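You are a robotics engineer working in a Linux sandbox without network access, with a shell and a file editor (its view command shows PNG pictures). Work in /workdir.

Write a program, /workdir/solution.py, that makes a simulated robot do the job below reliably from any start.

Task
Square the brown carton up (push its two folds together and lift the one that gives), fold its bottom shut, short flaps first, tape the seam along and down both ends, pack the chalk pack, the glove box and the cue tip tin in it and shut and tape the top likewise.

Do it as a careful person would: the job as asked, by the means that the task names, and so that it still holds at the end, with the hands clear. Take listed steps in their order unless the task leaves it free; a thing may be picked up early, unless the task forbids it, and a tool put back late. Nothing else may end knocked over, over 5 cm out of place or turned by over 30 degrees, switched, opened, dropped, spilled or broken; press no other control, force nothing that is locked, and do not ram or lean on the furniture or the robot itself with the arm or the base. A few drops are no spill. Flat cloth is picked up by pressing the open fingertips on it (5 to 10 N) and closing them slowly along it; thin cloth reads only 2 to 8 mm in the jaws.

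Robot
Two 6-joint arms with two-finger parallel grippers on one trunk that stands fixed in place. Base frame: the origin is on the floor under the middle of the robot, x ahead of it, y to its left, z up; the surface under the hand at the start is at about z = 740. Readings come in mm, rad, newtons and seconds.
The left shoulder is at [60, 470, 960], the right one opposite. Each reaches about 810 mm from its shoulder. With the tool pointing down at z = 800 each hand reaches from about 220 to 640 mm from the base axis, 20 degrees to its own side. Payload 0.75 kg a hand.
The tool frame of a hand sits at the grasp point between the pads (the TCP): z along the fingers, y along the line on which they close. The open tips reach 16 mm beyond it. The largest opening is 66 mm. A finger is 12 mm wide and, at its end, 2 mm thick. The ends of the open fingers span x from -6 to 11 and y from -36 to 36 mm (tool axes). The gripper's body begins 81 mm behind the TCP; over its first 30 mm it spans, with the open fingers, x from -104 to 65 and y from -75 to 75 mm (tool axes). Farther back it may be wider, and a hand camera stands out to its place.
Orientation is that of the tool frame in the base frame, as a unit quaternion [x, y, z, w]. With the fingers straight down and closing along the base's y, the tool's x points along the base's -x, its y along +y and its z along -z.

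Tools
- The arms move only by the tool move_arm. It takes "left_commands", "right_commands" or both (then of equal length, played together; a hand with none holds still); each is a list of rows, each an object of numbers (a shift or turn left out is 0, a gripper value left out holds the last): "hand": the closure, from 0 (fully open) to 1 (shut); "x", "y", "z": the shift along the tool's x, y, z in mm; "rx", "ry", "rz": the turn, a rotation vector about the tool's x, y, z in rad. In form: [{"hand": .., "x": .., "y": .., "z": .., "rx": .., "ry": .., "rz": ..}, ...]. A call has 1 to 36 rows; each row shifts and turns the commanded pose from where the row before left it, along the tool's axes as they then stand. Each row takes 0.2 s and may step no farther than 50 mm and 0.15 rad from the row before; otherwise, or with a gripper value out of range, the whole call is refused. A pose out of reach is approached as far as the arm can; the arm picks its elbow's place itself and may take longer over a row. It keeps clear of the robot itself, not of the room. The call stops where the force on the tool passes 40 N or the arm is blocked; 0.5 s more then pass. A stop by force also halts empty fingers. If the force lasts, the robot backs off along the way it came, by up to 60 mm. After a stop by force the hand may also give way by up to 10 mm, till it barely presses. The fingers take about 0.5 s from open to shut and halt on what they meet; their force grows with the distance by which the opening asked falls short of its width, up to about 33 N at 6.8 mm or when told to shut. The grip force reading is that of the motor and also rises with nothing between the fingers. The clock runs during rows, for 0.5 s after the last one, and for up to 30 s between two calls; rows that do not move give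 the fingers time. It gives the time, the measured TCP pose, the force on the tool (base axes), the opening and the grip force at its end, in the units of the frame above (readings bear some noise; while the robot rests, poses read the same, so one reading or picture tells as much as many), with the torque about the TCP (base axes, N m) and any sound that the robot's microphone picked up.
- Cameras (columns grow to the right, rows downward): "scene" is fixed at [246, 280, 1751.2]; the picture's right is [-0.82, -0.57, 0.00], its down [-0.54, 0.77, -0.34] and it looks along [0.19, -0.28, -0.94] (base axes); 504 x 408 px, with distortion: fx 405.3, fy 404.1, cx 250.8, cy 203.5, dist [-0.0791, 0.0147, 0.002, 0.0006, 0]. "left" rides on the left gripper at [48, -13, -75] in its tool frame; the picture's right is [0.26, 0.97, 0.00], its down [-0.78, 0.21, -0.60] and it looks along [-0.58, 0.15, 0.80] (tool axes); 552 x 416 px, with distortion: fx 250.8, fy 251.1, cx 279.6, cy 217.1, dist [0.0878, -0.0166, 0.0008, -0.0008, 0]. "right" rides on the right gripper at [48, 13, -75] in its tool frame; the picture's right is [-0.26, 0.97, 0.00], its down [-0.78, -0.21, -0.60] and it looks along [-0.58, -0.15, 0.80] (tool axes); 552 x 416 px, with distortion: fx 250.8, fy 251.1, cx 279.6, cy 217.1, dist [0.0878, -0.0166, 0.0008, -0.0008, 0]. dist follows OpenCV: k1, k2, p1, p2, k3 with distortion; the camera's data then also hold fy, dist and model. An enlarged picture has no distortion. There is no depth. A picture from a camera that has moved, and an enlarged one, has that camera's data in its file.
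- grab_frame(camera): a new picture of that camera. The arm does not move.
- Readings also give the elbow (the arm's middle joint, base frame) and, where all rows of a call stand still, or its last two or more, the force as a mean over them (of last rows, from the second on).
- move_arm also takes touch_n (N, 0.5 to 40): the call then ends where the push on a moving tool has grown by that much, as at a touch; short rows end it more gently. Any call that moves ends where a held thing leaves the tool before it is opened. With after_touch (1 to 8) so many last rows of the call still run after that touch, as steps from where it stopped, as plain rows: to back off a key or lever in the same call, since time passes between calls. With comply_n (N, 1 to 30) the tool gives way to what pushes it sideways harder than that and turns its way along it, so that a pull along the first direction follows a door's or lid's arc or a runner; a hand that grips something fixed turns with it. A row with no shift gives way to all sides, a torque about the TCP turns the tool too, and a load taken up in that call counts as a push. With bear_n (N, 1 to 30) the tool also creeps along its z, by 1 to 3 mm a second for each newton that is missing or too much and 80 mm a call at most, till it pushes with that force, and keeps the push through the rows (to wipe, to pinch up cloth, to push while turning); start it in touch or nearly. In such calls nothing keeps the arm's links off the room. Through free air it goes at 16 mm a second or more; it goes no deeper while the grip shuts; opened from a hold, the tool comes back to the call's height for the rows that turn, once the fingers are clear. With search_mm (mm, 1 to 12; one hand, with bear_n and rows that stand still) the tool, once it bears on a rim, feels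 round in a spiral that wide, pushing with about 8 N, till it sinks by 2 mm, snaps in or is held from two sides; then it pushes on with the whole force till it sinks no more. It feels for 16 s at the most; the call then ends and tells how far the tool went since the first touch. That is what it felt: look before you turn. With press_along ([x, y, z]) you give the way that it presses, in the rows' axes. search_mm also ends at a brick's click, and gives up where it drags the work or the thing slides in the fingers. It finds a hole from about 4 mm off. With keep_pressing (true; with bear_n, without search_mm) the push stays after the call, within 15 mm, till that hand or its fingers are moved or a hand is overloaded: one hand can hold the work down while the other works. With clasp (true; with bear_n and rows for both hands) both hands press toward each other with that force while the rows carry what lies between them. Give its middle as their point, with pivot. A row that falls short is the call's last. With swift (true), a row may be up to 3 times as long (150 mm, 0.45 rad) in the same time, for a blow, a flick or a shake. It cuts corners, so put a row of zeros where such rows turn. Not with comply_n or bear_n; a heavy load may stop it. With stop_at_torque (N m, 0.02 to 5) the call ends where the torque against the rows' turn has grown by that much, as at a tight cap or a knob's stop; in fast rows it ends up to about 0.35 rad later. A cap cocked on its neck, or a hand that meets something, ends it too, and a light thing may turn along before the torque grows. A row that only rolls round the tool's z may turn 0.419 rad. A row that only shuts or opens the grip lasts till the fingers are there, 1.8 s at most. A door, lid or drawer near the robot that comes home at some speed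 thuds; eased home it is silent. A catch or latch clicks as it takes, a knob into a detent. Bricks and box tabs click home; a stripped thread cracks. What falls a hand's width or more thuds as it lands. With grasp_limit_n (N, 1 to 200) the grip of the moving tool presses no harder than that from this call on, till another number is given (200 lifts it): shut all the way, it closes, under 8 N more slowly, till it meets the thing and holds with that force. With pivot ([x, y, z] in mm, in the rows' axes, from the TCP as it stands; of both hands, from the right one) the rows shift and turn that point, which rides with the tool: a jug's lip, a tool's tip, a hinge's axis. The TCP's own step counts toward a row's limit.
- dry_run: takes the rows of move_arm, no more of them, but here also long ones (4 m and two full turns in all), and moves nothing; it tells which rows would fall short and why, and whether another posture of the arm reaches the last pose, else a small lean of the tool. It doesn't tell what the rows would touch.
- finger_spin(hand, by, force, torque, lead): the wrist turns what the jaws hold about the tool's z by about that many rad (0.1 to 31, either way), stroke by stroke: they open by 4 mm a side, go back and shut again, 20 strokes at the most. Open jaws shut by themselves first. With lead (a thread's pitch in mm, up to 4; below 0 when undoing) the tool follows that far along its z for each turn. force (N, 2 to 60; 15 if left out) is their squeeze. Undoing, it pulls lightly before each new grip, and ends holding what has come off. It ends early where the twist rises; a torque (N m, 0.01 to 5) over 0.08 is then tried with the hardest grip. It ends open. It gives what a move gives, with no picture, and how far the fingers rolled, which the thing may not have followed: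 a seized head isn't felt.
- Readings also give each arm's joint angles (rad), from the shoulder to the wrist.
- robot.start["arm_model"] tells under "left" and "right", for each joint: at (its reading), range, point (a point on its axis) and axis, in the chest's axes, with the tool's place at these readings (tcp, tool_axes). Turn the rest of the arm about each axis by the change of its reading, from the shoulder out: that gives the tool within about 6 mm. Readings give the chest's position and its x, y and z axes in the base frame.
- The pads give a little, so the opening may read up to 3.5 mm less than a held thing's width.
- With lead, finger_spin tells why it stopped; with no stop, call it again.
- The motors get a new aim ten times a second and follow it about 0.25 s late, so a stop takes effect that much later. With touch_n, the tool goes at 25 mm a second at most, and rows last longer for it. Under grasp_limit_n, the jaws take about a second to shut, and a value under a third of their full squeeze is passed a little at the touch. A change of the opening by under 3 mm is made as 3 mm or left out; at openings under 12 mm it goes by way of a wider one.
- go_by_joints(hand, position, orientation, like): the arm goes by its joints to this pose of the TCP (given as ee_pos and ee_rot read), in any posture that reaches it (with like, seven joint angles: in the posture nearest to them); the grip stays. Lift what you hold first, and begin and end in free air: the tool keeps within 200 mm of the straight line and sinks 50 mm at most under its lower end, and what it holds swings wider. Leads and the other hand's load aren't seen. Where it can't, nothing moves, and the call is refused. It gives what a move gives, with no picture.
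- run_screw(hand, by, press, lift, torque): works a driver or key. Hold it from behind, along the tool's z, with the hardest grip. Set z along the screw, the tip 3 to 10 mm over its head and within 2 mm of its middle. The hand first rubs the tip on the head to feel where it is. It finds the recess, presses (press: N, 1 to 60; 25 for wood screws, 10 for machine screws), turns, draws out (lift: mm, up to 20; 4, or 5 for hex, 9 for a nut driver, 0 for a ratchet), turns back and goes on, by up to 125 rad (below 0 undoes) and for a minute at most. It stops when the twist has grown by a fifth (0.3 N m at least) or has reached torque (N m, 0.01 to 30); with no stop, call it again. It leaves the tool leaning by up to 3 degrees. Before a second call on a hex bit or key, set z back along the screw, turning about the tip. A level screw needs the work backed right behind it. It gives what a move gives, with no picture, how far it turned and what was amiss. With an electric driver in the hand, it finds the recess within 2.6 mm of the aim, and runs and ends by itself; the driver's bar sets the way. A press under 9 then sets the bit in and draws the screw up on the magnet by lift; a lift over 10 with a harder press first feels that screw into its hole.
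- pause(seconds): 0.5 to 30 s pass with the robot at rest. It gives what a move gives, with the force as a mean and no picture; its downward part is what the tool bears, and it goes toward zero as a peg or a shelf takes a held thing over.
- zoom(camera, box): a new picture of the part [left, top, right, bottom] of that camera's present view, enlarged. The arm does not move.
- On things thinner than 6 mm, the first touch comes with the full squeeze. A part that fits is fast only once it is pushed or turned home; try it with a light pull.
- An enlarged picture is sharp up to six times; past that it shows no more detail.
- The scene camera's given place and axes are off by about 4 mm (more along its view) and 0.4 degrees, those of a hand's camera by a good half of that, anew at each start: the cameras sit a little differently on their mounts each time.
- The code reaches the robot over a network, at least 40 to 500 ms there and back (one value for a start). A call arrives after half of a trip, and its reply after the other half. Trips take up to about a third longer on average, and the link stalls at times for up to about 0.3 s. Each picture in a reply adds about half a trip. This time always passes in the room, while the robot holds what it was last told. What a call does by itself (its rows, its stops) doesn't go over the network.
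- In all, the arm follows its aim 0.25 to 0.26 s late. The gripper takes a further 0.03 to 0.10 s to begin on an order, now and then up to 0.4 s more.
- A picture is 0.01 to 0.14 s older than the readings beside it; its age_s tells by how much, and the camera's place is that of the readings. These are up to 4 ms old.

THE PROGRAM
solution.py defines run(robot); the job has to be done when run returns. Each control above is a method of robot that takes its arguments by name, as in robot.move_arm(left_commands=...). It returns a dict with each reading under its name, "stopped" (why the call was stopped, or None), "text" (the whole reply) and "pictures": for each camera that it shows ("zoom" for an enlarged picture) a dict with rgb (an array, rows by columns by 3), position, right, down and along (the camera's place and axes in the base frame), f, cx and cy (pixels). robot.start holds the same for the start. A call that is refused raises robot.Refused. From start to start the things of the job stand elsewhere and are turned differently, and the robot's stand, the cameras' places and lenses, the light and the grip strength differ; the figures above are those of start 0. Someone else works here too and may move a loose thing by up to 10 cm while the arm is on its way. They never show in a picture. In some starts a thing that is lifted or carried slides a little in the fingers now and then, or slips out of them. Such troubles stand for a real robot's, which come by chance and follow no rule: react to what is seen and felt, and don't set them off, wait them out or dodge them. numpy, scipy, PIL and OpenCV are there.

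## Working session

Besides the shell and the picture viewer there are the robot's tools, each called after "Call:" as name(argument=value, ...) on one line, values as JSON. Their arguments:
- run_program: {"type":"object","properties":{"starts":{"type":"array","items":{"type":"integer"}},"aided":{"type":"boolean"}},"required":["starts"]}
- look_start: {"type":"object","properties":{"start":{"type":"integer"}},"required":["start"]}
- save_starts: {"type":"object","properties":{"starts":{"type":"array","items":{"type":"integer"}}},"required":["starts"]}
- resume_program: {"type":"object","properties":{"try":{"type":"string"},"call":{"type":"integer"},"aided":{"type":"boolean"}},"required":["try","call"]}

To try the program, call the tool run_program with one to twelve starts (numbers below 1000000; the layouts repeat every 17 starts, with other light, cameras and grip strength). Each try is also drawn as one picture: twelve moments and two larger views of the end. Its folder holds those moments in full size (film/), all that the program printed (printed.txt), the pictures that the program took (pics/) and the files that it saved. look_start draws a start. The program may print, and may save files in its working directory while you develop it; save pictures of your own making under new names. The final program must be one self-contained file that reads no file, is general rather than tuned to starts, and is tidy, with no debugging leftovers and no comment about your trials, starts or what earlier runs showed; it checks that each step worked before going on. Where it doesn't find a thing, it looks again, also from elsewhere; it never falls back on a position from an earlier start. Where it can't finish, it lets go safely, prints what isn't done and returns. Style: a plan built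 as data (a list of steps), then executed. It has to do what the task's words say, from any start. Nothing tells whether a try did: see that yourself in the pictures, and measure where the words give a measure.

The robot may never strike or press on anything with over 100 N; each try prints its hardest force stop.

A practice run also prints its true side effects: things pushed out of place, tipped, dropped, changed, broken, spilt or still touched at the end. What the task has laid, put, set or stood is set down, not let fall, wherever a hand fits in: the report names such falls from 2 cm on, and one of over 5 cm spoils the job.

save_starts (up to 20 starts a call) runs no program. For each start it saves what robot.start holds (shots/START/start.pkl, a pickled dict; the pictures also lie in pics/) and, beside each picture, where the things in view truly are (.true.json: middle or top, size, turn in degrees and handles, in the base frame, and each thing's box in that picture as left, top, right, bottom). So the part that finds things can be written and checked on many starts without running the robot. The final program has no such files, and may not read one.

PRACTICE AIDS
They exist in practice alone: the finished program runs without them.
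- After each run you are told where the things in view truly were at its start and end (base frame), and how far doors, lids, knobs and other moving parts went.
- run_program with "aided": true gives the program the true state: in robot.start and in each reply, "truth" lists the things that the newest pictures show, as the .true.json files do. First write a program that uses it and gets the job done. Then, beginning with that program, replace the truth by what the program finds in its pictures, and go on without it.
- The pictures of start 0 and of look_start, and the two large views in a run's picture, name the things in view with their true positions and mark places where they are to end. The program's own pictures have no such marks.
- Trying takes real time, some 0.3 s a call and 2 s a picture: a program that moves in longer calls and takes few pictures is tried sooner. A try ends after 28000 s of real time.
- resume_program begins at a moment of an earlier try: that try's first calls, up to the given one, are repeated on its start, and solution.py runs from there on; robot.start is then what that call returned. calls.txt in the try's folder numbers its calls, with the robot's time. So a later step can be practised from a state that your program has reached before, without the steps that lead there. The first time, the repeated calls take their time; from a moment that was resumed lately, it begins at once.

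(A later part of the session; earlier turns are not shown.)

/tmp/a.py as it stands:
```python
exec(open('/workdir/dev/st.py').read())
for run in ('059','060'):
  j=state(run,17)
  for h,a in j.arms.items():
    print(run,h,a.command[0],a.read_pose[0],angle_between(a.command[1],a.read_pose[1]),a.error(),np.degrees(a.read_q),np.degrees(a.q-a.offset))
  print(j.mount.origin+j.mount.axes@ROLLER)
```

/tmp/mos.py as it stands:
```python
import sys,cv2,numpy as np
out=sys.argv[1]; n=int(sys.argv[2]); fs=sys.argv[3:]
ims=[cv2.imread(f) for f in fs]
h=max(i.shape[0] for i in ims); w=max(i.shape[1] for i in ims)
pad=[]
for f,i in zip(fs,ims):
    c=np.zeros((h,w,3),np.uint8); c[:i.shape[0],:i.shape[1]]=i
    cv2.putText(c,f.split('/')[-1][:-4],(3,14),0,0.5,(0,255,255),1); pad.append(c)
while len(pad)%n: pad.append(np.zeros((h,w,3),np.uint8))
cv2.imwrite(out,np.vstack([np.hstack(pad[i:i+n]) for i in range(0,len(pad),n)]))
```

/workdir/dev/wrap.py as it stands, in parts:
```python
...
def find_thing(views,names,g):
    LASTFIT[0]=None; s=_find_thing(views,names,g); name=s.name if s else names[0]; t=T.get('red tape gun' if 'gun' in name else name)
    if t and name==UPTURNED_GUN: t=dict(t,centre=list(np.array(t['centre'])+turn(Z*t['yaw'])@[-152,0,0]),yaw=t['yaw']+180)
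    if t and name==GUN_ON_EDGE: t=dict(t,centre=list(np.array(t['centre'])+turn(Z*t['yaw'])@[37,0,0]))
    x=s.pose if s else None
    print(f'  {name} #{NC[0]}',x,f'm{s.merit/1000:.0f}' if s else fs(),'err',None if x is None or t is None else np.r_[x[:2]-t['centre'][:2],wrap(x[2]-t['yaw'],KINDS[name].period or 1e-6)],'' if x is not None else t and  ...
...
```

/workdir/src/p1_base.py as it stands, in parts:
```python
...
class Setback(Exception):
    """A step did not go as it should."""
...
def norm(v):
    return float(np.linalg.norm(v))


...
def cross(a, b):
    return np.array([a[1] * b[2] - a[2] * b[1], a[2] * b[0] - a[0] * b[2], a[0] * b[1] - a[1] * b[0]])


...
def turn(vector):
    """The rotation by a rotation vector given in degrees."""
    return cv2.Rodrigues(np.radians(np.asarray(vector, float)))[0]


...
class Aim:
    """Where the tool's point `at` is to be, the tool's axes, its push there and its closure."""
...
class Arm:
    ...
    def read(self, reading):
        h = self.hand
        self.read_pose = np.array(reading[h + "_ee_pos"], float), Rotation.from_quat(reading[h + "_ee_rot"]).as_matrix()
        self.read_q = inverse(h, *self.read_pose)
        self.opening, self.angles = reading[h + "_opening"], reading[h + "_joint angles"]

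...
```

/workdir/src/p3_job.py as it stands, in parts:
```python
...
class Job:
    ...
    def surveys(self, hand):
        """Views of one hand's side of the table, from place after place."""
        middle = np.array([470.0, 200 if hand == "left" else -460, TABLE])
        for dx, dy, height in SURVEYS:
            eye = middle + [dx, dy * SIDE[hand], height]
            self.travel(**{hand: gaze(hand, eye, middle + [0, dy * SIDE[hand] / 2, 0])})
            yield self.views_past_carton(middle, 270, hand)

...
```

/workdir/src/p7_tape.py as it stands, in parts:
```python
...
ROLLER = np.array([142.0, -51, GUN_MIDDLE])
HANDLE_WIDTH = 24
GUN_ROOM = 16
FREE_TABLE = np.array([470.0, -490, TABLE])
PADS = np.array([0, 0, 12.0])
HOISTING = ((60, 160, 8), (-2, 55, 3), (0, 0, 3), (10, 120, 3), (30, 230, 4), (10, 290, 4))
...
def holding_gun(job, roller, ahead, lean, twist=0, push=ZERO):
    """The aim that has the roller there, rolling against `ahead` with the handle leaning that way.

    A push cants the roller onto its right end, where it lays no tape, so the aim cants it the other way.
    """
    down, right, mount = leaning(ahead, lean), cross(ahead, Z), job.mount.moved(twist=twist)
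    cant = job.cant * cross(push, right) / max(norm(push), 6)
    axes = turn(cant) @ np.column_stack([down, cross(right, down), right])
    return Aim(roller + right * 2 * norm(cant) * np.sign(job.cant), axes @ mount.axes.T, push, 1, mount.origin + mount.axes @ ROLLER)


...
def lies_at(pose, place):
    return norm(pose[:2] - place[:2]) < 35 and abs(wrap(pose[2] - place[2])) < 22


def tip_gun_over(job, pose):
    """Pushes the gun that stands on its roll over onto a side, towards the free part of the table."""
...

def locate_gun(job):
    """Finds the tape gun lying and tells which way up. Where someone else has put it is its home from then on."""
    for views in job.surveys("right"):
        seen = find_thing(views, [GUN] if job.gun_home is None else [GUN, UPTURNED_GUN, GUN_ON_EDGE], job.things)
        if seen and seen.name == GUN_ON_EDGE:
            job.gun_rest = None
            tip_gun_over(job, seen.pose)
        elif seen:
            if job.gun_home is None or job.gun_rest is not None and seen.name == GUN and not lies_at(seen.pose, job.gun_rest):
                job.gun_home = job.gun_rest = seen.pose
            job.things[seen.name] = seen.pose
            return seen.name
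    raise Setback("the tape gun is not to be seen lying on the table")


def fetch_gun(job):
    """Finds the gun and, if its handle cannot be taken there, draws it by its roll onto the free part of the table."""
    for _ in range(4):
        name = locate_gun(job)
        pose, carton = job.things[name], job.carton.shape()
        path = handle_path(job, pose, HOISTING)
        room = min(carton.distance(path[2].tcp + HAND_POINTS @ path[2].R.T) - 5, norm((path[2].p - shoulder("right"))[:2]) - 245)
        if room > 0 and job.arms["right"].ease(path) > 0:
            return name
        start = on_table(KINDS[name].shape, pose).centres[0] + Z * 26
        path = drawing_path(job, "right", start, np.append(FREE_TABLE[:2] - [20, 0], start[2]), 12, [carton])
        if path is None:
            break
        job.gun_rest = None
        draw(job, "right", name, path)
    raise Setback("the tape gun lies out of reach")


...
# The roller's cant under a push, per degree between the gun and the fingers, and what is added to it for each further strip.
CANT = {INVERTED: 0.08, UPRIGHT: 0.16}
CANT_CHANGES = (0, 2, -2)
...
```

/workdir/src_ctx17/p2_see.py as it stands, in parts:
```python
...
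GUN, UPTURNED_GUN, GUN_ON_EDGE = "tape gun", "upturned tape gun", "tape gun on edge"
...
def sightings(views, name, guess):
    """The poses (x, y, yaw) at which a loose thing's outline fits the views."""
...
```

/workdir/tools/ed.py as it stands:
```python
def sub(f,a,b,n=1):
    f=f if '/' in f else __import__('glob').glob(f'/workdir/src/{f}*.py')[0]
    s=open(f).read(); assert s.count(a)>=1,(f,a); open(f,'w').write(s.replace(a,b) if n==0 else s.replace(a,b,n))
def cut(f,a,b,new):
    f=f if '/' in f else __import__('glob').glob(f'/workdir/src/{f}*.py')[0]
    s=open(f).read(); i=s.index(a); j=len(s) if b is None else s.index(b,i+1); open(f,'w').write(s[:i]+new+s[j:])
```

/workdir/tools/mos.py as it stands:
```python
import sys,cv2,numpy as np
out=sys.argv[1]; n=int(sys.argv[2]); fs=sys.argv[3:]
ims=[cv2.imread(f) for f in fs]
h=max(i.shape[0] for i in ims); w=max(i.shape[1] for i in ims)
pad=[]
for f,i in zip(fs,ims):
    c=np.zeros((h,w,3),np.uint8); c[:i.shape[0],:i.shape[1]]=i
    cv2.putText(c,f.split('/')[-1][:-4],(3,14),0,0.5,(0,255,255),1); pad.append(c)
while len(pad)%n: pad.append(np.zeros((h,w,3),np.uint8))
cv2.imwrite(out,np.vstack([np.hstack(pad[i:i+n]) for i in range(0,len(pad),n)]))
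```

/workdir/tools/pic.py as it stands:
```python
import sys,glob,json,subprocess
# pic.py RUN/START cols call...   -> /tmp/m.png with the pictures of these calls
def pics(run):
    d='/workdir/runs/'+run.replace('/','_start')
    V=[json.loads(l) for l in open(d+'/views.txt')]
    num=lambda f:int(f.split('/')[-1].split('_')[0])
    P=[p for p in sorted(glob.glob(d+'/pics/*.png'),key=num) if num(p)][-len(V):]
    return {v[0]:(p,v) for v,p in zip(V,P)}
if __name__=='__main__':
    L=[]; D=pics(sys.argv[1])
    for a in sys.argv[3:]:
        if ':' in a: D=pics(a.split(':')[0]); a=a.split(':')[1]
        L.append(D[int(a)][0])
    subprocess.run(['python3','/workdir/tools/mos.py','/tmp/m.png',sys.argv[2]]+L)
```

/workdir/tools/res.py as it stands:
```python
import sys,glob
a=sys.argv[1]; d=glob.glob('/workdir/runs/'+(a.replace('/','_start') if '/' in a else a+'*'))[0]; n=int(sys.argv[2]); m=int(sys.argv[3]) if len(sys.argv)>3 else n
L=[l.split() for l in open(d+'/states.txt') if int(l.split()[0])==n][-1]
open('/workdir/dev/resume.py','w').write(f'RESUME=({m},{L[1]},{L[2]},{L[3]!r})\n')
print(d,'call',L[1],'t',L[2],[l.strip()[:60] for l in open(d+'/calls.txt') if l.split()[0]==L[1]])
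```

```bash
cd /workdir; grep -n "" runs/113_start108/log.txt | sed -n '/== 6/,/== 8/p' | cut -c1-220 | head -120
```

```text
36:== 6 tape the bottom t=382 #197
37:  carton #200 [ 359.1 -131.2   -2.3   91.9   51.5   88.    51.    88. ] n218 s0.96 d1.5  err [-4.5 -0.9 -0.3]  bB=53 fB=53 lB=89 rB=90 bW=93 lW=87
38:  tape gun #203 [ 476.5 -462.1    5.1] m2322 err [-7.5  0.9  0.1] 
39:  tape gun #206 [ 476.2 -462.8    5.6] m1767 err [-7.8  0.2  0.6] 
40:  mount droop 63 @218 n57 s0.89 x1
41:  carton #221 [ 359.6 -130.8   -2.3   92.3   51.3   87.8   52.3   88.1] n154 s0.95 d0.8  err [-4.  -0.5 -0.3]  bB=53 fB=53 lB=89 rB=90 bt=1 bW=93 lW=87
42:  SOUND heard 439.6 thud
43:  STOP 439.6 stopped in row 5 (right hand): the held thing left the tool; the commanded pose is now the measured one
44:Setback while trying to tape the bottom: a move was stopped: stopped in row 5 (right hand): the held thing left the tool; the commanded pose is now the measured one
45:  tape gun #230 None n0 s0.00 d10.0 err None [ 526. -280.  827.]
46:  tape gun #233 None n64 s0.54 d5.5 err None [ 526. -280.  827.]
47:  tape gun #236 [ 903.6 -202.9  170.8] m198 err [377.6  77.1   2.8] 
48:  tape gun #239 None n42 s0.78 d4.0 err None [ 526. -280.  827.]
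49:  tape gun #242 None n65 s0.55 d5.3 err None [ 526. -280.  827.]
50:  tape gun #245 [ 906.2 -201.4  171.3] m198 err [380.2  78.6   3.3] 
51:Setback while trying to lay the tape gun down: the tape gun lies out of reach
52:  tape gun #248 None n42 s0.76 d4.0 err None [ 526. -280.  827.]
53:  tape gun #251 None n64 s0.54 d5.5 err None [ 526. -280.  827.]
54:  tape gun #254 [ 903.5 -203.8  171.7] m197 err [377.5  76.2   3.7] 
55:  tape gun #257 None n33 s0.61 d4.1 err None [ 526. -280.  827.]
56:  tape gun #260 None n64 s0.53 d3.5 err None [ 526. -280.  827.]
57:  tape gun #263 None n31 s0.79 d4.6 err None [ 526. -280.  827.]
58:  tape gun on edge #266 [ 499.3 -276.5  166.4] m363 err [ 9.5 -4.2 -1.6] 
59:  upturned tape gun #271 [ 680.8 -271.6  177.1] m235 err [  41.2  116.  -156.9] 
60:Setback while trying to lay the tape gun down: the tape gun lies out of reach
61:  carton #275 [ 348.3 -113.1   -3.7   92.1   51.7   88.    51.2   88. ] n201 s0.98 d1.4  err [-6.   0.4  0.3]  bB=53 fB=53 lB=89 rB=90 ft=1 bW=93 lW=87
62:  carton #279 [ 348.6 -113.3   -3.8   92.4   51.8   88.    50.8   88. ] n78 s0.97 d1.0  err [-5.7  0.1  0.2]  bB=53 fB=53 lB=89 rB=90 bt=1 ft=1 bW=93 lW=87 rW=87
63:  carton #286 [ 363.9 -127.4   -2.1   91.4   55.4   88.    51.2   88. ] n202 s0.96 d1.5  err [-4.8 -1.1 -0.1]  bB=53 fB=53 lB=89 rB=90 ft=2 bW=92 lW=88 rW=88
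64:  tape gun on edge #289 [ 821.6 -278.   -11.9] m167 err [ 351.9   26.8 -165.9] 
65:Setback while trying to tape the bottom: the right arm cannot reach [ 834. -219.  946.]
66:  tape gun #292 [ 734.1 -253.9    3.6] m230 err [ 231.1   67.1 -150.4] 
67:  tape gun #295 None n25 s0.45 d3.7 err None [ 503. -321.  827.]
68:  tape gun #298 None n43 s0.60 d8.5 err None [ 503. -321.  827.]
69:  tape gun #301 None n30 s0.59 d4.6 err None [ 503. -321.  827.]
70:  tape gun #304 [ 658.  -412.6  -31.4] m296 err [155.  -91.6 174.6] 
71:  DRAW tape gun [ 658.  -412.6  -31.4] [ 693.4 -423.7  794.5] [ 450.  -490.   794.5]
72:  d t=571 r aim[ 662.7 -425.9  929.1] err[-4.2 -2.5 -6.4] re0.9 F[ 6.3  0.4 -1.4] op0.0
73:  tape gun #312 None n48 s0.55 d3.1 err None [ 502. -321.  827.]
74:  tape gun #315 None n32 s0.49 d8.3 err None [ 502. -321.  827.]
75:  tape gun #318 None n31 s0.61 d4.6 err None [ 502. -321.  827.]
76:  tape gun #321 [ 592.6 -375.9  150.6] m108 err [ 90.6 -54.9  -3.4] 
77:  DRAW tape gun [ 592.6 -375.9  150.6] [ 556.8 -366.1  794.5] [ 450.  -490.   794.5]
78:  d t=601 r aim[ 526.7 -372.4  929.1] err[-0.1 -1.5 -1.1] re0.4 F[ 0.   0.1 -2.9] op0.0
79:  tape gun on edge #329 [ 537.3 -333.9  155. ] m693 err [-8.5 -0.1  1. ] 
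80:  upturned tape gun #334 [ 672.  -446.2   13.7] m503 err [-8.5 -1.  -0.3] 
81:  DRAW upturned tape gun [ 672.  -446.2   13.7] [ 487.5 -481.9  794.3] [ 450.  -490.   794.3]
82:  d t=637 r aim[ 450.  -490.   874.3] err[-1.1 -2.1 -1.1] re0.3 F[ 0.3  0.1 -3.6] op0.0
83:  upturned tape gun #342 [ 635.6 -463.3   12.4] m730 err [-7.5 -2.5 -0.6] 
84:  upturned tape gun #345 [ 635.3 -463.3   12.6] m526 err [-7.8 -2.5 -0.4] 
85:  tape gun #367 [ 485.2 -462.8    4.2] m2405 err [-6.8  0.2  0.2] 
86:  carton #371 [ 363.8 -127.5   -2.2   91.6   51.7   88.    51.1   88. ] n207 s0.97 d1.5  err [-4.8 -1.2 -0.2]  bB=53 fB=53 lB=89 rB=90 ft=2 bW=92 lW=88
87:  tape gun #374 [ 485.1 -462.7    4.3] m2354 err [-6.9  0.3  0.3] 
88:  tape gun #377 [ 485.5 -462.5    5.1] m1733 err [-6.5  0.5  1.1] 
89:  mount droop 65 @386 n53 s0.88 x3
90:  carton #389 [ 363.9 -126.9   -2.3   91.9   51.7   87.8   52.2   88. ] n162 s0.96 d0.8  err [-4.8 -0.6 -0.3]  bB=53 fB=53 lB=89 rB=90 ft=2 bW=92 lW=88
91:  SOUND heard 767.6 rip
92:  G far #394 true tilt 0 axis -2 lean 12 roller [122.6 -14.9 -35.1] handle_y -14 | read tilt -0.5 axis -0.2 roller_y -14 handle_y -10 marg 32
93:  SOUND heard 775.5 rip, rip, rip
94:  G 65 #396 true tilt -1 axis -2 lean 33 roller [ 48.8 -11.2   9.4] handle_y -4 | read tilt -1.1 axis -1.5 roller_y -9 handle_y -1 marg 52
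95:  SOUND heard 786.6 rip, rip
96:  G mid #399 true tilt 0 axis -2 lean 37 roller [-15.4  -6.3   9. ] handle_y -1 | read tilt -0.9 axis -1.3 roller_y -6 handle_y 2 marg 55
97:  SOUND heard 790.0 rip, rip
98:  G -70 #401 true tilt 0 axis -2 lean 41 roller [-79.   -5.2   8.2] handle_y -1 | read tilt -1.1 axis -1.2 roller_y -6 handle_y 3 marg 58
99:  SOUND heard 802.1 rip, rip
100:  G -126 #404 true tilt -1 axis -0 lean 53 roller [-127.5   -2.6  -47.5] handle_y 1 | read tilt -1.0 axis -1.9 roller_y -7 handle_y 4 marg 45
101:  SOUND heard 806.9 snap
102:== 7 lay the tape gun down t=817 #408
103:  tape gun #419 [ 490.4 -459.3    4.3] m2373 err [-6.6  0.7  0.3] 
104:== 8 check the bottom's tape t=849 #419
```

```bash
cd /workdir; cp -r src src_ctx18; python3 - <<'E'
exec(open('tools/ed.py').read())
sub('p7','''    cant = job.cant * cross(push, right) / max(norm(push), 6)
    axes = turn(cant) @ np.column_stack([down, cross(right, down), right])
    return Aim(roller + right * 2 * norm(cant) * np.sign(job.cant), axes @ mount.axes.T, push, 1, mount.origin + mount.axes @ ROLLER)
''','''    cant = job.cant / max(norm(push), 6)
    axes = turn(cant * cross(push, right)) @ np.column_stack([down, cross(right, down), right])
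    return Aim(roller + right * (2 * cant * norm(push) - 3), axes @ mount.axes.T, push, 1, mount.origin + mount.axes @ ROLLER)
''')
sub('p7','UPRIGHT: 0.16','UPRIGHT: 0.14')
cut('p7','def locate_gun(job):','def fetch_gun(job):','''def sight_gun(job):
    """Looks from place after place till the gun shows plainly, or else takes the best of the faint sightings."""
    found = []
    for views in job.surveys("right"):
        seen = find_thing(views, [GUN] if job.gun_home is None else [GUN, UPTURNED_GUN, GUN_ON_EDGE], job.things)
        found += [seen] if seen else []
        if seen and seen.merit > PLAIN_MERIT:
            break
    if not found:
        raise Setback("the tape gun is not to be seen on the table")
    return max(found, key=lambda sighting: sighting.merit)


def locate_gun(job):
    """Finds the tape gun lying and tells which way up. Where someone else has put it is its home from then on."""
    for _ in range(4):
        _, name, pose = sight_gun(job)
        if name == GUN_ON_EDGE:
            job.gun_rest = None
            tip_gun_over(job, pose)
            continue
        if job.gun_home is None or job.gun_rest is not None and name == GUN and not lies_at(pose, job.gun_rest):
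            job.gun_home = job.gun_rest = pose
        job.things[name] = pose
        return name
    raise Setback("the tape gun does not tip over onto a side")


''')
sub('p7','GUN_ROOM = 16\n','GUN_ROOM = 16\nPLAIN_MERIT = 4e5\n')
E
cat dev/fresh.py dev/a.py dev/draw.py | head -60; grep -n "" runs/113_start108/calls.txt | sed -n 220,232p | cut -c1-160; python3 tools/res.py 113/108 6; cut -c1-80 dev/resume.py; ls runs/113_start108
```

```text
_co=carry_out; FRESH=[1]
def carry_out(job,step):
    if FRESH and job.robot.start.get('clock',0)>0:
        FRESH.pop(); job.take(job.robot.start); [a.restart() for a in job.arms.values()]; job.arms['right'].weight=0.; job.arms['right'].carried=np.zeros((0,3)); job.held={}
    return _co(job,step)
_travel=Job.travel
def travel(s,**g):
    _travel(s,**g)
    for h in g:
        a=s.arms[h]; e=norm(a.error()); r=angle_between(a.pose()[1],a.aim.R)
        if e>13 or r>2.5: print(f'  ASTRAY {h} #{NC[0]} {a.error()} {r:.1f}',np.degrees(a.read_q).round())
Job.travel=travel
_mg=measure_gun; FITS=[]
_rf2=refine
def refine(*a,**k): FITS.append(_rf2(*a,**k)); del FITS[:-7]; return FITS[-1]
def measure_gun(job):
    try: _mg(job)
    finally: f=max(FITS,key=lambda f:f.edges); print(f'  mount droop {job.mount.droop:.0f} @{NC[0]} n{f.edges} s{f.share:.2f} x{f.x[2]:.0f}')
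_roll=roll
def roll(job,c,way,holder=None,step=6):
    _roll(job,c,way,holder,step); print('  roll',way[-1][:3],job.arms['right'].error(),job.arms['left'].error(),job.arms['right'].opening)
RETRY=True; ATTEMPTS=2
_dn=draw
def draw(job,hand,name,path):
    _dn(job,hand,name,path); print('  DRAW',name,job.things[name],path[2].p,path[-2].p); show('d',[hand])
220:220 433.2 s zoom
221:221 433.8 s grab_frame
222:222 437.2 s move_arm
223:223 439.6 s move_arm
224:224 440.7 s go_by_joints
225:225 444.0 s move_arm
226:226 445.1 s go_by_joints
227:227 446.8 s move_arm
228:228 450.5 s move_arm
229:229 450.9 s zoom
230:230 451.4 s grab_frame
231:231 453.9 s move_arm
232:232 454.3 s zoom
/workdir/runs/113_start108 call 197 t 381.6 ['197 383.1 s grab_frame']
RESUME=(6,197,381.6,'eJzdWXtcFPUWX2B3IdLESqXysZIoZZpJmebjN/hgIxJFBewB7GuWWWAf7M6
calls.txt
film
film.png
log.txt
pics
printed.txt
solution.py
states.txt
views.txt
```

```bash
cd /workdir; sed -i 's/^RESUME=(6,197,/RESUME=(6,227,/' dev/resume.py; cat > dev/fresh2.py <<'E'
_co2=carry_out; FRESH2=[1]
def carry_out(job,step):
    if FRESH2: FRESH2.pop(); job.gun_rest=None
    return _co2(job,step)
E
tools/mk.sh dev/a.py dev/draw.py dev/tilt.py dev/fresh.py dev/fresh2.py "ATTEMPTS=3" "LAST=8"; ls runs | tail -3
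```

```text
113_start111
113_start114
113_start115
```

Call:
resume_program(try="113_start108", call=227, aided=true)

```text
start 108: the program ran to its end; ended at 727 s after 204 calls; force stops 0; side effects: none; picture: runs/114_start108/film.png
truly, at the start (base frame, mm): brown carton middle [455.0, -55.0, 742.0], turned -90.0 degrees; chalk pack middle [668.0, 146.0, 753.0], turned 9.0 degrees; brown carton inside top [410.0, -55.0, 818.0], turned -90.0 degrees; glove box middle [440.0, 253.0, 756.0], turned 138.0 degrees; cue tip tin middle [547.0, 111.0, 752.0], turned -84.0 degrees; brown carton back bottom flap middle [366.0, -205.0, 751.0], turned to 0.0 degrees (shut 90.0, open 0.0); brown carton front bottom flap middle [366.0, -55.0, 742.0], turned to 0.0 degrees (shut 90.0, open 0.0); brown carton back wall middle [455.0, -205.0, 751.0], turned to 178.0 degrees (shut 90.0, open 0.0); brown carton left bottom flap middle [370.0, -20.0, 748.0], turned to 0.0 degrees (shut 90.0, open 0.0); brown carton left wall middle [455.0, -20.0, 748.0], turned to 2.0 degrees (shut 90.0, open 0.0); brown carton back top flap middle [544.0, -205.0, 751.0], turned to 0.0 degrees (shut 90.0, open 0.0); brown carton front top flap middle [544.0, -55.0, 742.0], turned to 0.0 degrees (shut 90.0, open 0.0); brown carton left top flap middle [540.0, -20.0, 748.0], turned to 0.0 degrees (shut 90.0, open 0.0); red tape gun middle [484.0, -463.0, 769.0], turned 5.0 degrees
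truly, at the end (base frame, mm): brown carton middle [354.0, -202.0, 866.0], turned -3.0 degrees; brown carton inside top [358.0, -126.0, 911.0], turned -3.0 degrees; glove box middle [440.0, 253.0, 756.0], turned 138.0 degrees; brown carton front bottom flap middle [355.0, -172.0, 940.0], turned to 52.9 degrees (shut 90.0, open 0.0); brown carton right bottom flap middle [435.0, -129.0, 914.0], turned to 89.5 degrees (shut 90.0, open 0.0); brown carton back bottom flap middle [367.0, -80.0, 940.0], turned to 53.0 degrees (shut 90.0, open 0.0); brown carton right wall middle [473.0, -132.0, 866.0], turned to 87.4 degrees (shut 90.0, open 0.0); brown carton left bottom flap middle [288.0, -123.0, 914.0], turned to 89.2 degrees (shut 90.0, open 0.0); brown carton back wall middle [369.0, -49.0, 866.0], turned to 92.6 degrees (shut 90.0, open 0.0); red tape gun middle [526.0, -280.0, 827.0], turned 168.0 degrees; brown carton left wall middle [250.0, -119.0, 866.0], turned to 87.4 degrees (shut 90.0, open 0.0); brown carton back top flap middle [369.0, -50.0, 778.0], turned to 1.6 degrees (shut 90.0, open 0.0); brown carton left top flap middle [250.0, -119.0, 782.0], turned to -0.0 degrees (shut 90.0, open 0.0)
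truly, parts that move: brown carton back bottom flap turns from 90 (shut) to 0 (open) degrees: 0 at the start, 0 to 90.3 on the way, 53 at the end; brown carton front bottom flap turns from 90 (shut) to 0 (open) degrees: 0 at the start, -1.6 to 90.3 on the way, 52.9 at the end; brown carton back wall turns from 90 (shut) to 0 (open) degrees: 178 at the start, 45.1 to 178 on the way, 92.6 at the end; brown carton left bottom flap turns from 90 (shut) to 0 (open) degrees: 0 at the start, 0 to 149.6 on the way, 89.2 at the end; brown carton left wall turns from 90 (shut) to 0 (open) degrees: 2 at the start, 2 to 134.9 on the way, 87.4 at the end; brown carton back top flap turns from 90 (shut) to 0 (open) degrees: 0 at the start, -2.8 to 4.7 on the way, 1.6 at the end; brown carton front top flap turns from 90 (shut) to 0 (open) degrees: 0 at the start, -1.5 to 5.9 on the way, 0.7 at the end; brown carton left top flap turns from 90 (shut) to 0 (open) degrees: 0 at the start, 0 to 0 on the way, -0 at the end
```

```bash
cd /workdir; cut -c1-200 runs/114_start108/log.txt
```

```text
== 6 tape the bottom t=447 #228
  carton #234 [ 352.4 -126.9   -3.5   91.9   52.1   88.    51.    88. ] n179 s0.94 d1.5  err [-5.6 -1.5 -0.5]  bB=53 fB=53 lB=89 rB=90 bW=93 lW=87
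  tape gun #237 None n21 s0.44 d4.5 err None [ 526. -280.  827.]
  tape gun #240 None n67 s0.56 d5.4 err None [ 526. -280.  827.]
  tape gun #243 [ 909.2 -203.9  171.8] m199 err [383.2  76.1   3.8] 
  tape gun #246 [ 706.2 -331.3  -32.6] m277 err [180.2 -51.3 159.4] 
  tape gun #249 None n6 s0.60 d9.2 err None [ 526. -280.  827.]
  tape gun #252 None n82 s0.59 d2.6 err None [ 526. -280.  827.]
  tape gun on edge #255 [ 702.5 -391.5  -26.4] m287 err [ 212.7 -119.2  165.6] 
Setback while trying to tape the bottom: the right arm cannot reach [ 729. -338.  946.]
  tape gun #258 None n19 s0.59 d5.1 err None [ 526. -280.  827.]
  tape gun #261 None n64 s0.54 d5.4 err None [ 526. -280.  827.]
  tape gun #264 None n26 s0.68 d4.7 err None [ 526. -280.  827.]
  tape gun #267 [ 704.  -327.   -31.9] m264 err [178.  -47.  160.1] 
  tape gun #270 None n6 s0.60 d9.5 err None [ 526. -280.  827.]
  upturned tape gun #273 [ 672.9 -323.1  -19. ] m102 err [ -1.7 -11.5  -7. ] 
  tape gun on edge #276 [ 705.2 -393.4  -26.6] m285 err [ 215.4 -121.1  165.4] 
Setback while trying to lay the tape gun down: the right arm cannot reach [ 732. -340.  946.]
  tape gun #279 None n2 s0.25 d9.4 err None [ 526. -280.  827.]
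  tape gun #282 None n65 s0.58 d4.1 err None [ 526. -280.  827.]
  tape gun #285 None n39 s0.83 d4.5 err None [ 526. -280.  827.]
  tape gun #288 [ 705.4 -331.1  -32.8] m270 err [179.4 -51.1 159.2] 
  tape gun #291 None n6 s0.50 d9.5 err None [ 526. -280.  827.]
  tape gun #294 None n74 s0.59 d2.6 err None [ 526. -280.  827.]
  tape gun on edge #297 [ 705.4 -392.8  -26.5] m293 err [ 215.6 -120.5  165.5] 
Setback while trying to lay the tape gun down: the right arm cannot reach [ 732. -339.  946.]
  carton #301 [ 352.6 -126.5   -3.5   92.    52.3   88.    51.2   88. ] n210 s0.95 d1.4  err [-5.4 -1.1 -0.5]  bB=53 fB=53 lB=89 rB=90 bW=93 lW=87 rW=87
  tape gun #304 None n3 s1.00 d9.3 err None [ 526. -280.  827.]
  tape gun #307 None n67 s0.55 d5.3 err None [ 526. -280.  827.]
  tape gun #310 None n39 s0.85 d4.5 err None [ 526. -280.  827.]
  tape gun #313 [ 705.5 -329.9  -32.5] m274 err [179.5 -49.9 159.5] 
  upturned tape gun #316 [ 697.8 -178.1 -164.1] m267 err [  23.1  133.6 -152.1] 
  tape gun #319 None n83 s0.59 d2.6 err None [ 526. -280.  827.]
  tape gun on edge #322 [ 708.2 -394.7  -26.5] m304 err [ 218.4 -122.4  165.5] 
Setback while trying to tape the bottom: the right arm cannot reach [ 735. -341.  946.]
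  tape gun #325 None n35 s0.66 d4.1 err None [ 526. -280.  827.]
  tape gun #328 None n68 s0.56 d4.1 err None [ 526. -280.  827.]
  tape gun #331 None n38 s0.84 d4.6 err None [ 526. -280.  827.]
  tape gun #334 [ 706.9 -329.8  -32.2] m267 err [180.9 -49.8 159.8] 
  upturned tape gun #337 [ 698.9 -178.1 -164.3] m237 err [  24.2  133.5 -152.3] 
  tape gun #340 None n85 s0.60 d2.6 err None [ 526. -280.  827.]
  tape gun on edge #343 [ 707.6 -393.9  -26.5] m304 err [ 217.8 -121.6  165.5] 
Setback while trying to lay the tape gun down: the right arm cannot reach [ 734. -340.  946.]
  tape gun #346 None n19 s0.73 d8.1 err None [ 526. -280.  827.]
  tape gun #349 None n68 s0.56 d4.1 err None [ 526. -280.  827.]
  tape gun #352 None n35 s0.80 d4.6 err None [ 526. -280.  827.]
  tape gun #355 [ 710.7 -329.8  -31.9] m300 err [184.7 -49.8 160.1] 
  tape gun #358 None n7 s0.64 d6.2 err None [ 526. -280.  827.]
  tape gun #361 None n80 s0.58 d2.6 err None [ 526. -280.  827.]
  tape gun on edge #364 [ 706.6 -391.7  -26.1] m305 err [ 216.8 -119.4  165.9] 
Setback while trying to lay the tape gun down: the right arm cannot reach [ 733. -338.  946.]
  carton #368 [ 352.6 -126.5   -3.5   92.1   52.1   88.    51.2   88. ] n211 s0.91 d1.4  err [-5.5 -1.1 -0.5]  bB=53 fB=53 lB=89 rB=90 bW=93 lW=87 rW=87
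  tape gun #371 None n23 s0.68 d4.7 err None [ 526. -280.  827.]
  tape gun #374 None n68 s0.56 d4.1 err None [ 526. -280.  827.]
  tape gun #377 None n39 s0.83 d4.5 err None [ 526. -280.  827.]
  tape gun #380 [ 708.  -330.9  -32.4] m267 err [182.  -50.9 159.6] 
  upturned tape gun #383 [ 698.2 -179.2 -164.1] m244 err [  23.6  132.4 -152.1] 
  tape gun on edge #386 [ 496.6 -277.9  158. ] m260 err [  6.8  -5.6 -10. ] 
  tape gun on edge #389 [ 708.6 -395.4  -26.5] m302 err [ 218.8 -123.1  165.5] 
Setback while trying to tape the bottom: the right arm cannot reach [ 735. -342.  946.]
  tape gun #392 None n20 s0.77 d8.1 err None [ 526. -280.  827.]
  tape gun #395 None n67 s0.56 d5.3 err None [ 526. -280.  827.]
  tape gun #398 None n35 s0.78 d4.7 err None [ 526. -280.  827.]
  tape gun #401 [ 706.  -329.8  -32.5] m250 err [180.  -49.8 159.5] 
  upturned tape gun #404 [ 701.3 -178.4 -163.8] m266 err [  26.7  133.2 -151.8] 
  tape gun on edge #407 [ 496.1 -277.7  158. ] m264 err [  6.3  -5.4 -10. ] 
  tape gun on edge #410 [ 709.2 -395.6  -26.6] m313 err [ 219.4 -123.3  165.4] 
Setback while trying to lay the tape gun down: the right arm cannot reach [ 736. -342.  946.]
  tape gun #413 None n36 s0.67 d4.1 err None [ 526. -280.  827.]
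  tape gun #416 None n67 s0.56 d5.4 err None [ 526. -280.  827.]
  tape gun #419 None n11 s0.65 d7.8 err None [ 526. -280.  827.]
  upturned tape gun #422 [ 577.4 -320.3 -172.2] m215 err [ -97.3   -8.7 -160.2] 
  tape gun #425 None n6 s0.60 d9.1 err None [ 526. -280.  827.]
  tape gun on edge #428 [ 496.5 -277.1  157.9] m243 err [  6.7  -4.8 -10.1] 
  tape gun on edge #431 [ 710.6 -395.9  -26.5] m295 err [ 220.8 -123.6  165.5] 
Setback while trying to lay the tape gun down: the right arm cannot reach [ 737. -342.  946.]
GAVE UP
```

View /workdir/runs/114_start108/film.png

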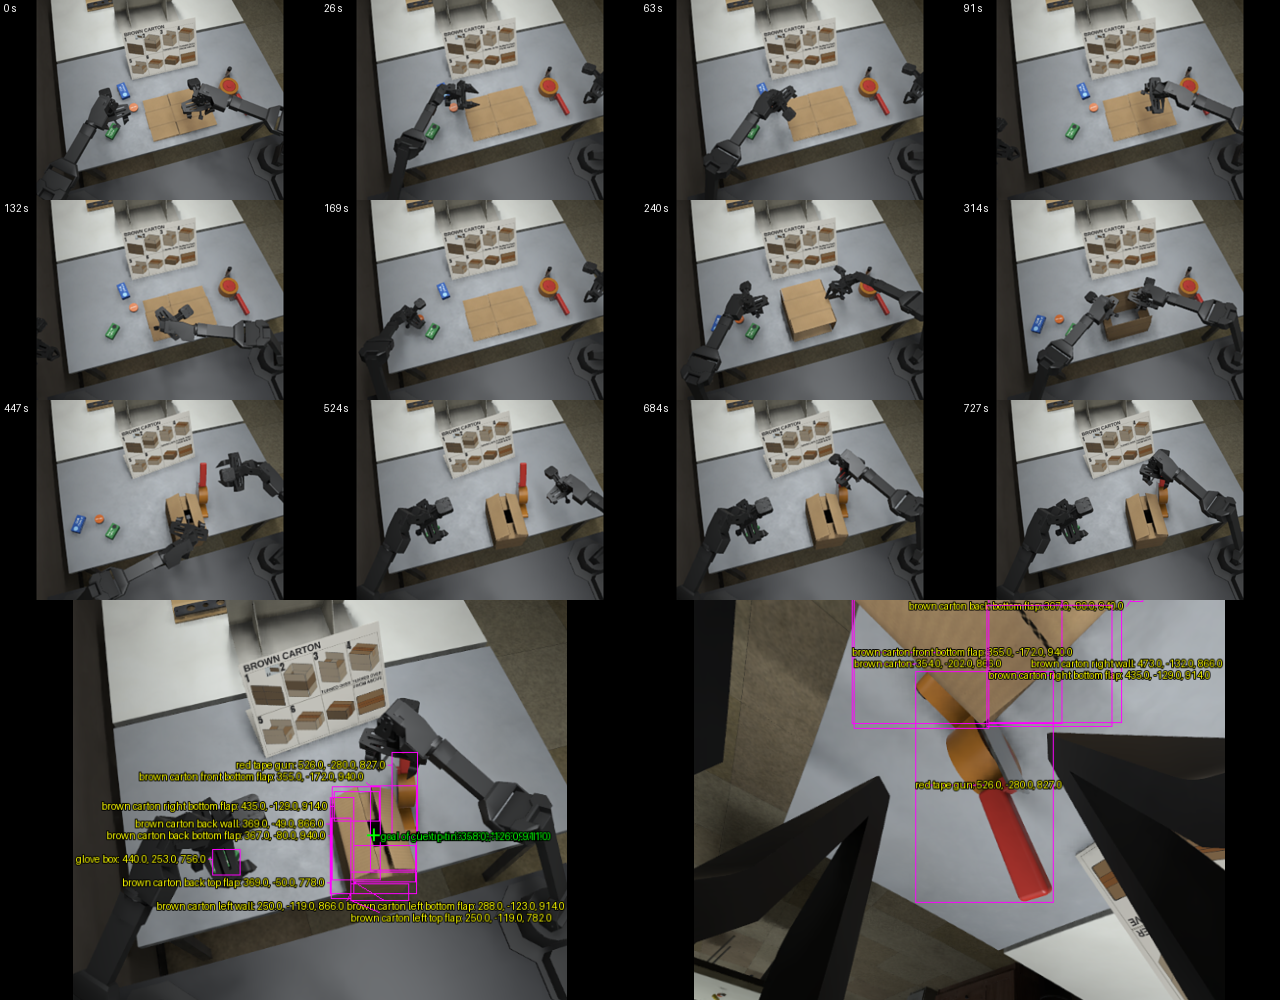

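```bash
cd /workdir; grep -l "views.txt" dev/* tools/* | head; ls runs/114_start108/pics | head -12; head -c 400 runs/114_start108/views.txt; grep -n "views.txt" -B3 -A14 $(grep -l "views.txt" dev/* tools/* | grep -v wrap | tail -1) | head -60
```

```text
dev/off.py
dev/t32.py
dev/wrap.py
tools/pic.py
269_scene.json
269_scene.png
273_zoom.json
273_zoom.png
274_left.json
274_left.png
275_right.json
275_right.png
277_zoom.json
277_zoom.png
278_right.json
278_right.png
[228, "scene", [163.0, 160.0, 160.0], null, [-27.76304193967092, 114.03667310283781, 2032.3749955137455], [[-0.2628978933700853, -0.8743900131599794, 0.4078318312094595], [-0.9648235374268842, 0.23804193335335502, -0.11158664612071821], [0.000489171385833861, -0.4228216442561651, -0.9062127884000912]]]
[232, "scene", [163.0, 160.0, 160.0], null, [-27.76304193967092, 114.03667310283781, 2032.3749952-# pic.py RUN/START cols call...   -> /tmp/m.png with the pictures of these calls
3-def pics(run):
4-    d='/workdir/runs/'+run.replace('/','_start')
5:    V=[json.loads(l) for l in open(d+'/views.txt')]
6-    num=lambda f:int(f.split('/')[-1].split('_')[0])
7-    P=[p for p in sorted(glob.glob(d+'/pics/*.png'),key=num) if num(p)][-len(V):]
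8-    return {v[0]:(p,v) for v,p in zip(V,P)}
9-if __name__=='__main__':
10-    L=[]; D=pics(sys.argv[1])
11-    for a in sys.argv[3:]:
12-        if ':' in a: D=pics(a.split(':')[0]); a=a.split(':')[1]
13-        L.append(D[int(a)][0])
14-    subprocess.run(['python3','/workdir/tools/mos.py','/tmp/m.png',sys.argv[2]]+L)
```

```bash
cd /workdir; grep -l "on edge" runs/*/log.txt; grep -l "upturned" runs/*/log.txt
```

```text
runs/084_start13/log.txt
runs/111_start102/log.txt
runs/113_start108/log.txt
runs/114_start108/log.txt
runs/083_start13/log.txt
runs/084_start13/log.txt
runs/099_start69/log.txt
runs/100_start92/log.txt
runs/105_start97/log.txt
runs/113_start108/log.txt
runs/114_start108/log.txt
```

```bash
cd /workdir; cat dev/off.py; python3 tools/pic.py 114/108 4 236 237 240 243 246 249 252 255; for r in 084_start13 111_start102 083_start13 099_start69 100_start92 105_start97; do echo $r; grep -n "tape gun.*#" runs/$r/log.txt | cut -c1-130 | head -14; done
```

```text
import pickle,json,glob,time,sys,base64,zlib,io
exec(''.join(open(f).read() for f in sorted(glob.glob('/workdir/src/p*.py'))))
np.set_printoptions(precision=2,suppress=True,linewidth=200)
def loadpic(f):
    d=json.load(open(f[:-4]+'.json')); d={k:(np.array(v) if isinstance(v,list) else v) for k,v in d.items()}
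    d['rgb']=cv2.imread(f)[...,::-1].copy(); return d
class _U(pickle.Unpickler):
    def persistent_load(s,i): return None if i in('robot','none') else globals()[i[1:]]
def state(run,n):
    L=[l.split() for l in open(f'/workdir/runs/{run}/states.txt') if int(l.split()[0])==n][-1]
    return _U(io.BytesIO(zlib.decompress(base64.b64decode(L[3])))).load()
def getviews(run,calls=None):
    out={}
    L=open(f'/workdir/runs/{run}/views.txt').readlines(); F=sorted(glob.glob(f'/workdir/runs/{run}/pics/*.png'),key=lambda g:int(g.split('/')[-1].split('_')[0]))[-len(L):]
    for l,f in zip(L,F):
        n,cam,white,q,C,R=json.loads(l)
        if calls is not None and n not in calls: continue
        v=View(cam,loadpic(f),np.array(white),None if q is None else np.array(q)); v.C,v.R=np.array(C),np.array(R); out[n]=v
    return out
def draw(v,shapes,colour=None,size=None):
    im=np.clip(v.rgb[...,::-1]*140,0,255).astype(np.uint8).copy()
    for sh in shapes:
        for b in v.project(sh.corners()): cv2.polylines(im,[np.round(cv2.convexHull(b.astype(np.float32))*8).astype(np.int32)],True,(255,255,0),1,cv2.LINE_AA,3)
    if colour is not None:
        m=v.vote(colour); im[m>0.5]=im[m>0.5]//2+np.array([0,0,127],np.uint8)
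    return cv2.resize(im,size or (504,400))
def sheet(ims,n=3):
    ims=list(ims)
    while len(ims)%n: ims.append(np.zeros_like(ims[0]))
    cv2.imwrite('/tmp/m1.png',np.vstack([np.hstack(ims[i:i+n]) for i in range(0,len(ims),n)]))
084_start13
1:== 7 lay the tape gun down t=444 #210
2:  tape gun #219 [ 490.1 -461.     6. ] m1534 err [-2.9 -4.   0. ] 
5:  tape gun #222 [ 490.  -461.     6.1] m1520 err [-3.  -4.   0.1] 
7:  tape gun #225 [ 489.1 -462.     6. ] m1243 err [-3.9 -5.   0. ] 
11:  upturned tape gun #240 [ 497.9 -584.6  -33.7] m284 err [-9.  -6.1 -1.7] 
13:  upturned tape gun #243 [ 498.  -584.6  -33.7] m288 err [-8.9 -6.1 -1.7] 
15:  upturned tape gun #246 [ 500.6 -582.1  -32.6] m413 err [-6.3 -3.6 -0.6] 
16:  tape gun #263 [ 491.7 -462.2    6.3] m1543 err [-3.3 -4.2  0.3] 
18:  tape gun #266 [ 491.7 -462.3    6.3] m1589 err [-3.3 -4.3  0.3] 
20:  tape gun #269 [ 490.6 -463.     6.3] m1256 err [-4.4 -5.   0.3] 
26:  tape gun on edge #285 [ 448.9 -541.8   89.3] m405 err [-5.1 -2.8 -0.7] 
27:  tape gun on edge #290 [ 504.9 -547.7   76.1] m629 err [-6.  -2.6  0.1] 
28:  upturned tape gun #295 [ 433.6 -700.7  -66.6] m178 err [-9.6 -4.9 -1.6] 
30:  upturned tape gun #298 [ 432.5 -700.1  -66.8] m252 err [-10.7  -4.3  -1.8] 
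111_start102
17:  tape gun #121 [ 445.3 -498.7   14.1] m2310 err [1.3 2.3 1.1] 
38:  tape gun #204 [ 444.5 -498.8   14.1] m2238 err [0.5 2.2 1.1] 
39:  tape gun #207 [ 443.4 -499.2   14.2] m2261 err [-0.6  1.8  1.2] 
53:== 7 lay the tape gun down t=426 #242
56:  tape gun on edge #252 [ 387.4 -417.8   -4.1] m460 err [ 3.5  1.1 -1.1] 
57:  tape gun #257 [ 333.  -521.3  -24.9] m1213 err [1.  0.7 1.1] 
58:  tape gun #260 [ 334.5 -522.2  -24.8] m1394 err [ 2.5 -0.2  1.2] 
59:  tape gun #263 [ 332.5 -519.6  -24.7] m1635 err [0.5 2.4 1.3] 
61:  tape gun #271 [ 334.2 -522.   -24.9] m1404 err [ 2.2 -0.   1.1] 
62:  tape gun #274 [ 334.2 -522.1  -24.8] m1387 err [ 2.2 -0.1  1.2] 
63:  tape gun #277 [ 332.2 -519.7  -24.6] m1618 err [0.2 2.3 1.4] 
65:  tape gun #285 [ 334.5 -522.2  -24.9] m1400 err [ 2.5 -0.2  1.1] 
66:  tape gun #288 [ 334.5 -522.2  -24.8] m1397 err [ 2.5 -0.2  1.2] 
67:  tape gun #291 [ 332.2 -520.3  -24.6] m1784 err [0.2 1.7 1.4] 
083_start13
1:== 7 lay the tape gun down t=444 #210
4:  upturned tape gun #219 [ 398.3 -393.6   -6.2] n40 s0.87 d1.7 err [126.1   8.5 176.8] 
6:  upturned tape gun #222 [ 398.  -393.    -6.2] n38 s0.83 d1.9 err [125.8   9.  176.8] 
8:  upturned tape gun #225 [ 392.1 -393.6   -5.6] n38 s0.73 d1.6 err [119.9   8.4 177.4] 
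10:  upturned tape gun #234 [ 398.9 -389.7   -8.1] n39 s0.83 d1.9 err [126.4   5.  176.9] 
12:  upturned tape gun #237 [ 399.2 -389.7   -8.1] n40 s0.85 d1.9 err [126.6   5.  176.9] 
14:  upturned tape gun #240 [ 371.5 -387.6   -8. ] n38 s0.73 d2.5 err [ 98.9   7.1 177. ] 
15:  upturned tape gun #243 [ 399.  -390.8   -8.1] n38 s0.86 d2.1 err [126.4   3.9 176.9] 
17:  upturned tape gun #246 [ 372.9 -387.9   -7.7] n38 s0.73 d3.7 err [100.3   6.8 177.3] 
18:  upturned tape gun #249 [ 398.9 -390.    -8.1] n39 s0.81 d1.9 err [126.3   4.7 176.9] 
20:  upturned tape gun #252 [ 363.2 -386.1   -8. ] n45 s0.80 d2.2 err [ 90.7   8.6 177. ] 
21:  upturned tape gun #255 None n36 s1.00 d9.9 err None [np.float64(272.5784058900547), np.float64(-394.75232710235593), np.float
22:  upturned tape gun #258 None n33 s1.00 d4.1 err None [np.float64(272.5784058900547), np.float64(-394.75232710235593), np.float
23:  tape gun #261 None n0 s0.00 d10.0 err None [424.0, -408.0, 789.0]
099_start69
9:  tape gun #89 [ 421.  -440.4  -11.9] m1685 err [-2.  -2.4  0.1] 
30:  tape gun #172 [ 421.  -440.4  -11.9] m1689 err [-2.  -2.4  0.1] 
31:  tape gun #175 [ 420.  -439.2  -12.6] m1659 err [-3.  -1.2 -0.6] 
44:== 7 lay the tape gun down t=369 #199
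45:  tape gun #207 [ 431.6 -444.   -11.1] m1709 err [-2.4 -3.   0.9] 
97:  tape gun #431 [ 431.7 -444.   -11.1] m1715 err [-2.3 -3.   0.9] 
98:  tape gun #434 [ 431.6 -442.7  -11.9] m1643 err [-2.4 -1.7  0.1] 
111:== 17 lay the tape gun down t=824 #458
114:  upturned tape gun #467 [ 407.1 -209.   136.8] m631 err [ 1.1  0.3 -1.2] 
115:  upturned tape gun #470 [ 407.1 -208.7  136.9] m640 err [ 1.   0.6 -1.1] 
116:  upturned tape gun #473 [ 404.7 -212.2  138.1] m481 err [-1.3 -2.9  0.1] 
117:  tape gun #491 [ 432.8 -442.1  -11. ] m1679 err [-2.2 -3.1  1. ] 
118:  tape gun #494 [ 432.9 -442.1  -11. ] m1702 err [-2.1 -3.1  1. ] 
121:== 19 have the tape gun back in its place t=905 #502
100_start92
17:  tape gun #122 [ 432.9 -427.7    0.6] m1763 err [-4.1 -5.7  0.6] 
38:  tape gun #205 [ 433.2 -427.5    0.6] m1856 err [-3.8 -5.5  0.6] 
39:  tape gun #208 [ 433.1 -425.2    0.6] m1772 err [-3.9 -3.2  0.6] 
52:== 7 lay the tape gun down t=452 #232
53:  tape gun #240 [ 456.6 -435.7   -2.7] m2319 err [-2.4 -5.7  0.3] 
57:  tape gun #263 [ 456.5 -435.8   -2.7] m2230 err [-2.5 -5.8  0.3] 
58:  tape gun #266 [ 455.5 -433.8   -2.7] m1826 err [-3.5 -3.8  0.3] 
71:  tape gun #298 [ 443.3 -433.8   -2.5] m2029 err [-2.7 -5.8  0.5] 
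113:  tape gun #477 [ 443.7 -433.9   -2.5] m2048 err [-2.3 -5.9  0.5] 
114:  tape gun #480 [ 442.6 -431.9   -2.5] m1778 err [-3.4 -3.9  0.5] 
117:  tape gun #492 [ 428.8 -453.    -3.8] m1826 err [-2.2 -5.   0.2] 
119:  tape gun #499 [ 428.3 -453.9   -3.5] m1692 err [-2.7 -5.9  0.5] 
120:  tape gun #502 [ 427.2 -452.2   -3.4] m1745 err [-3.8 -4.2  0.6] 
134:== 17 lay the tape gun down t=1016 #527
105_start97
15:  tape gun #116 [ 450.9 -511.1   -3.5] m2462 err [ 5.9 -1.1 -0.5] 
36:  tape gun #199 [ 451.1 -511.1   -3.5] m2454 err [ 6.1 -1.1 -0.5] 
37:  tape gun #202 [ 449.1 -511.4   -2.7] m2049 err [ 4.1 -1.4  0.3] 
50:== 7 lay the tape gun down t=435 #227
53:  upturned tape gun #236 [ 361.5 -368.7  179.3] m1021 err [ 4.5  0.3 -0.7] 
54:  upturned tape gun #239 [ 361.7 -368.8  179.3] m1029 err [ 4.7  0.2 -0.7] 
55:  upturned tape gun #242 [ 361.9 -370.3 -179.7] m637 err [ 4.9 -1.3  0.3] 
56:  tape gun #258 [ 465.4 -531.6  -17.3] m2019 err [ 6.4 -1.6 -0.3] 
57:  tape gun #261 [ 465.4 -531.3  -17.3] m1935 err [ 6.4 -1.3 -0.3] 
100:  tape gun #444 [ 465.6 -531.6  -17.3] m1977 err [ 6.6 -1.6 -0.3] 
101:  tape gun #447 [ 463.  -531.1  -17. ] m2239 err [ 4.  -1.1 -0. ] 
104:  tape gun #463 [ 479.2 -536.1  -17.2] m2069 err [ 6.2 -1.1 -0.2] 
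105:  tape gun #466 [ 479.2 -536.1  -17.2] m2039 err [ 6.2 -1.1 -0.2] 
106:  tape gun #469 [ 477.  -535.7  -16.9] m2182 err [ 4.  -0.7  0.1] 
```

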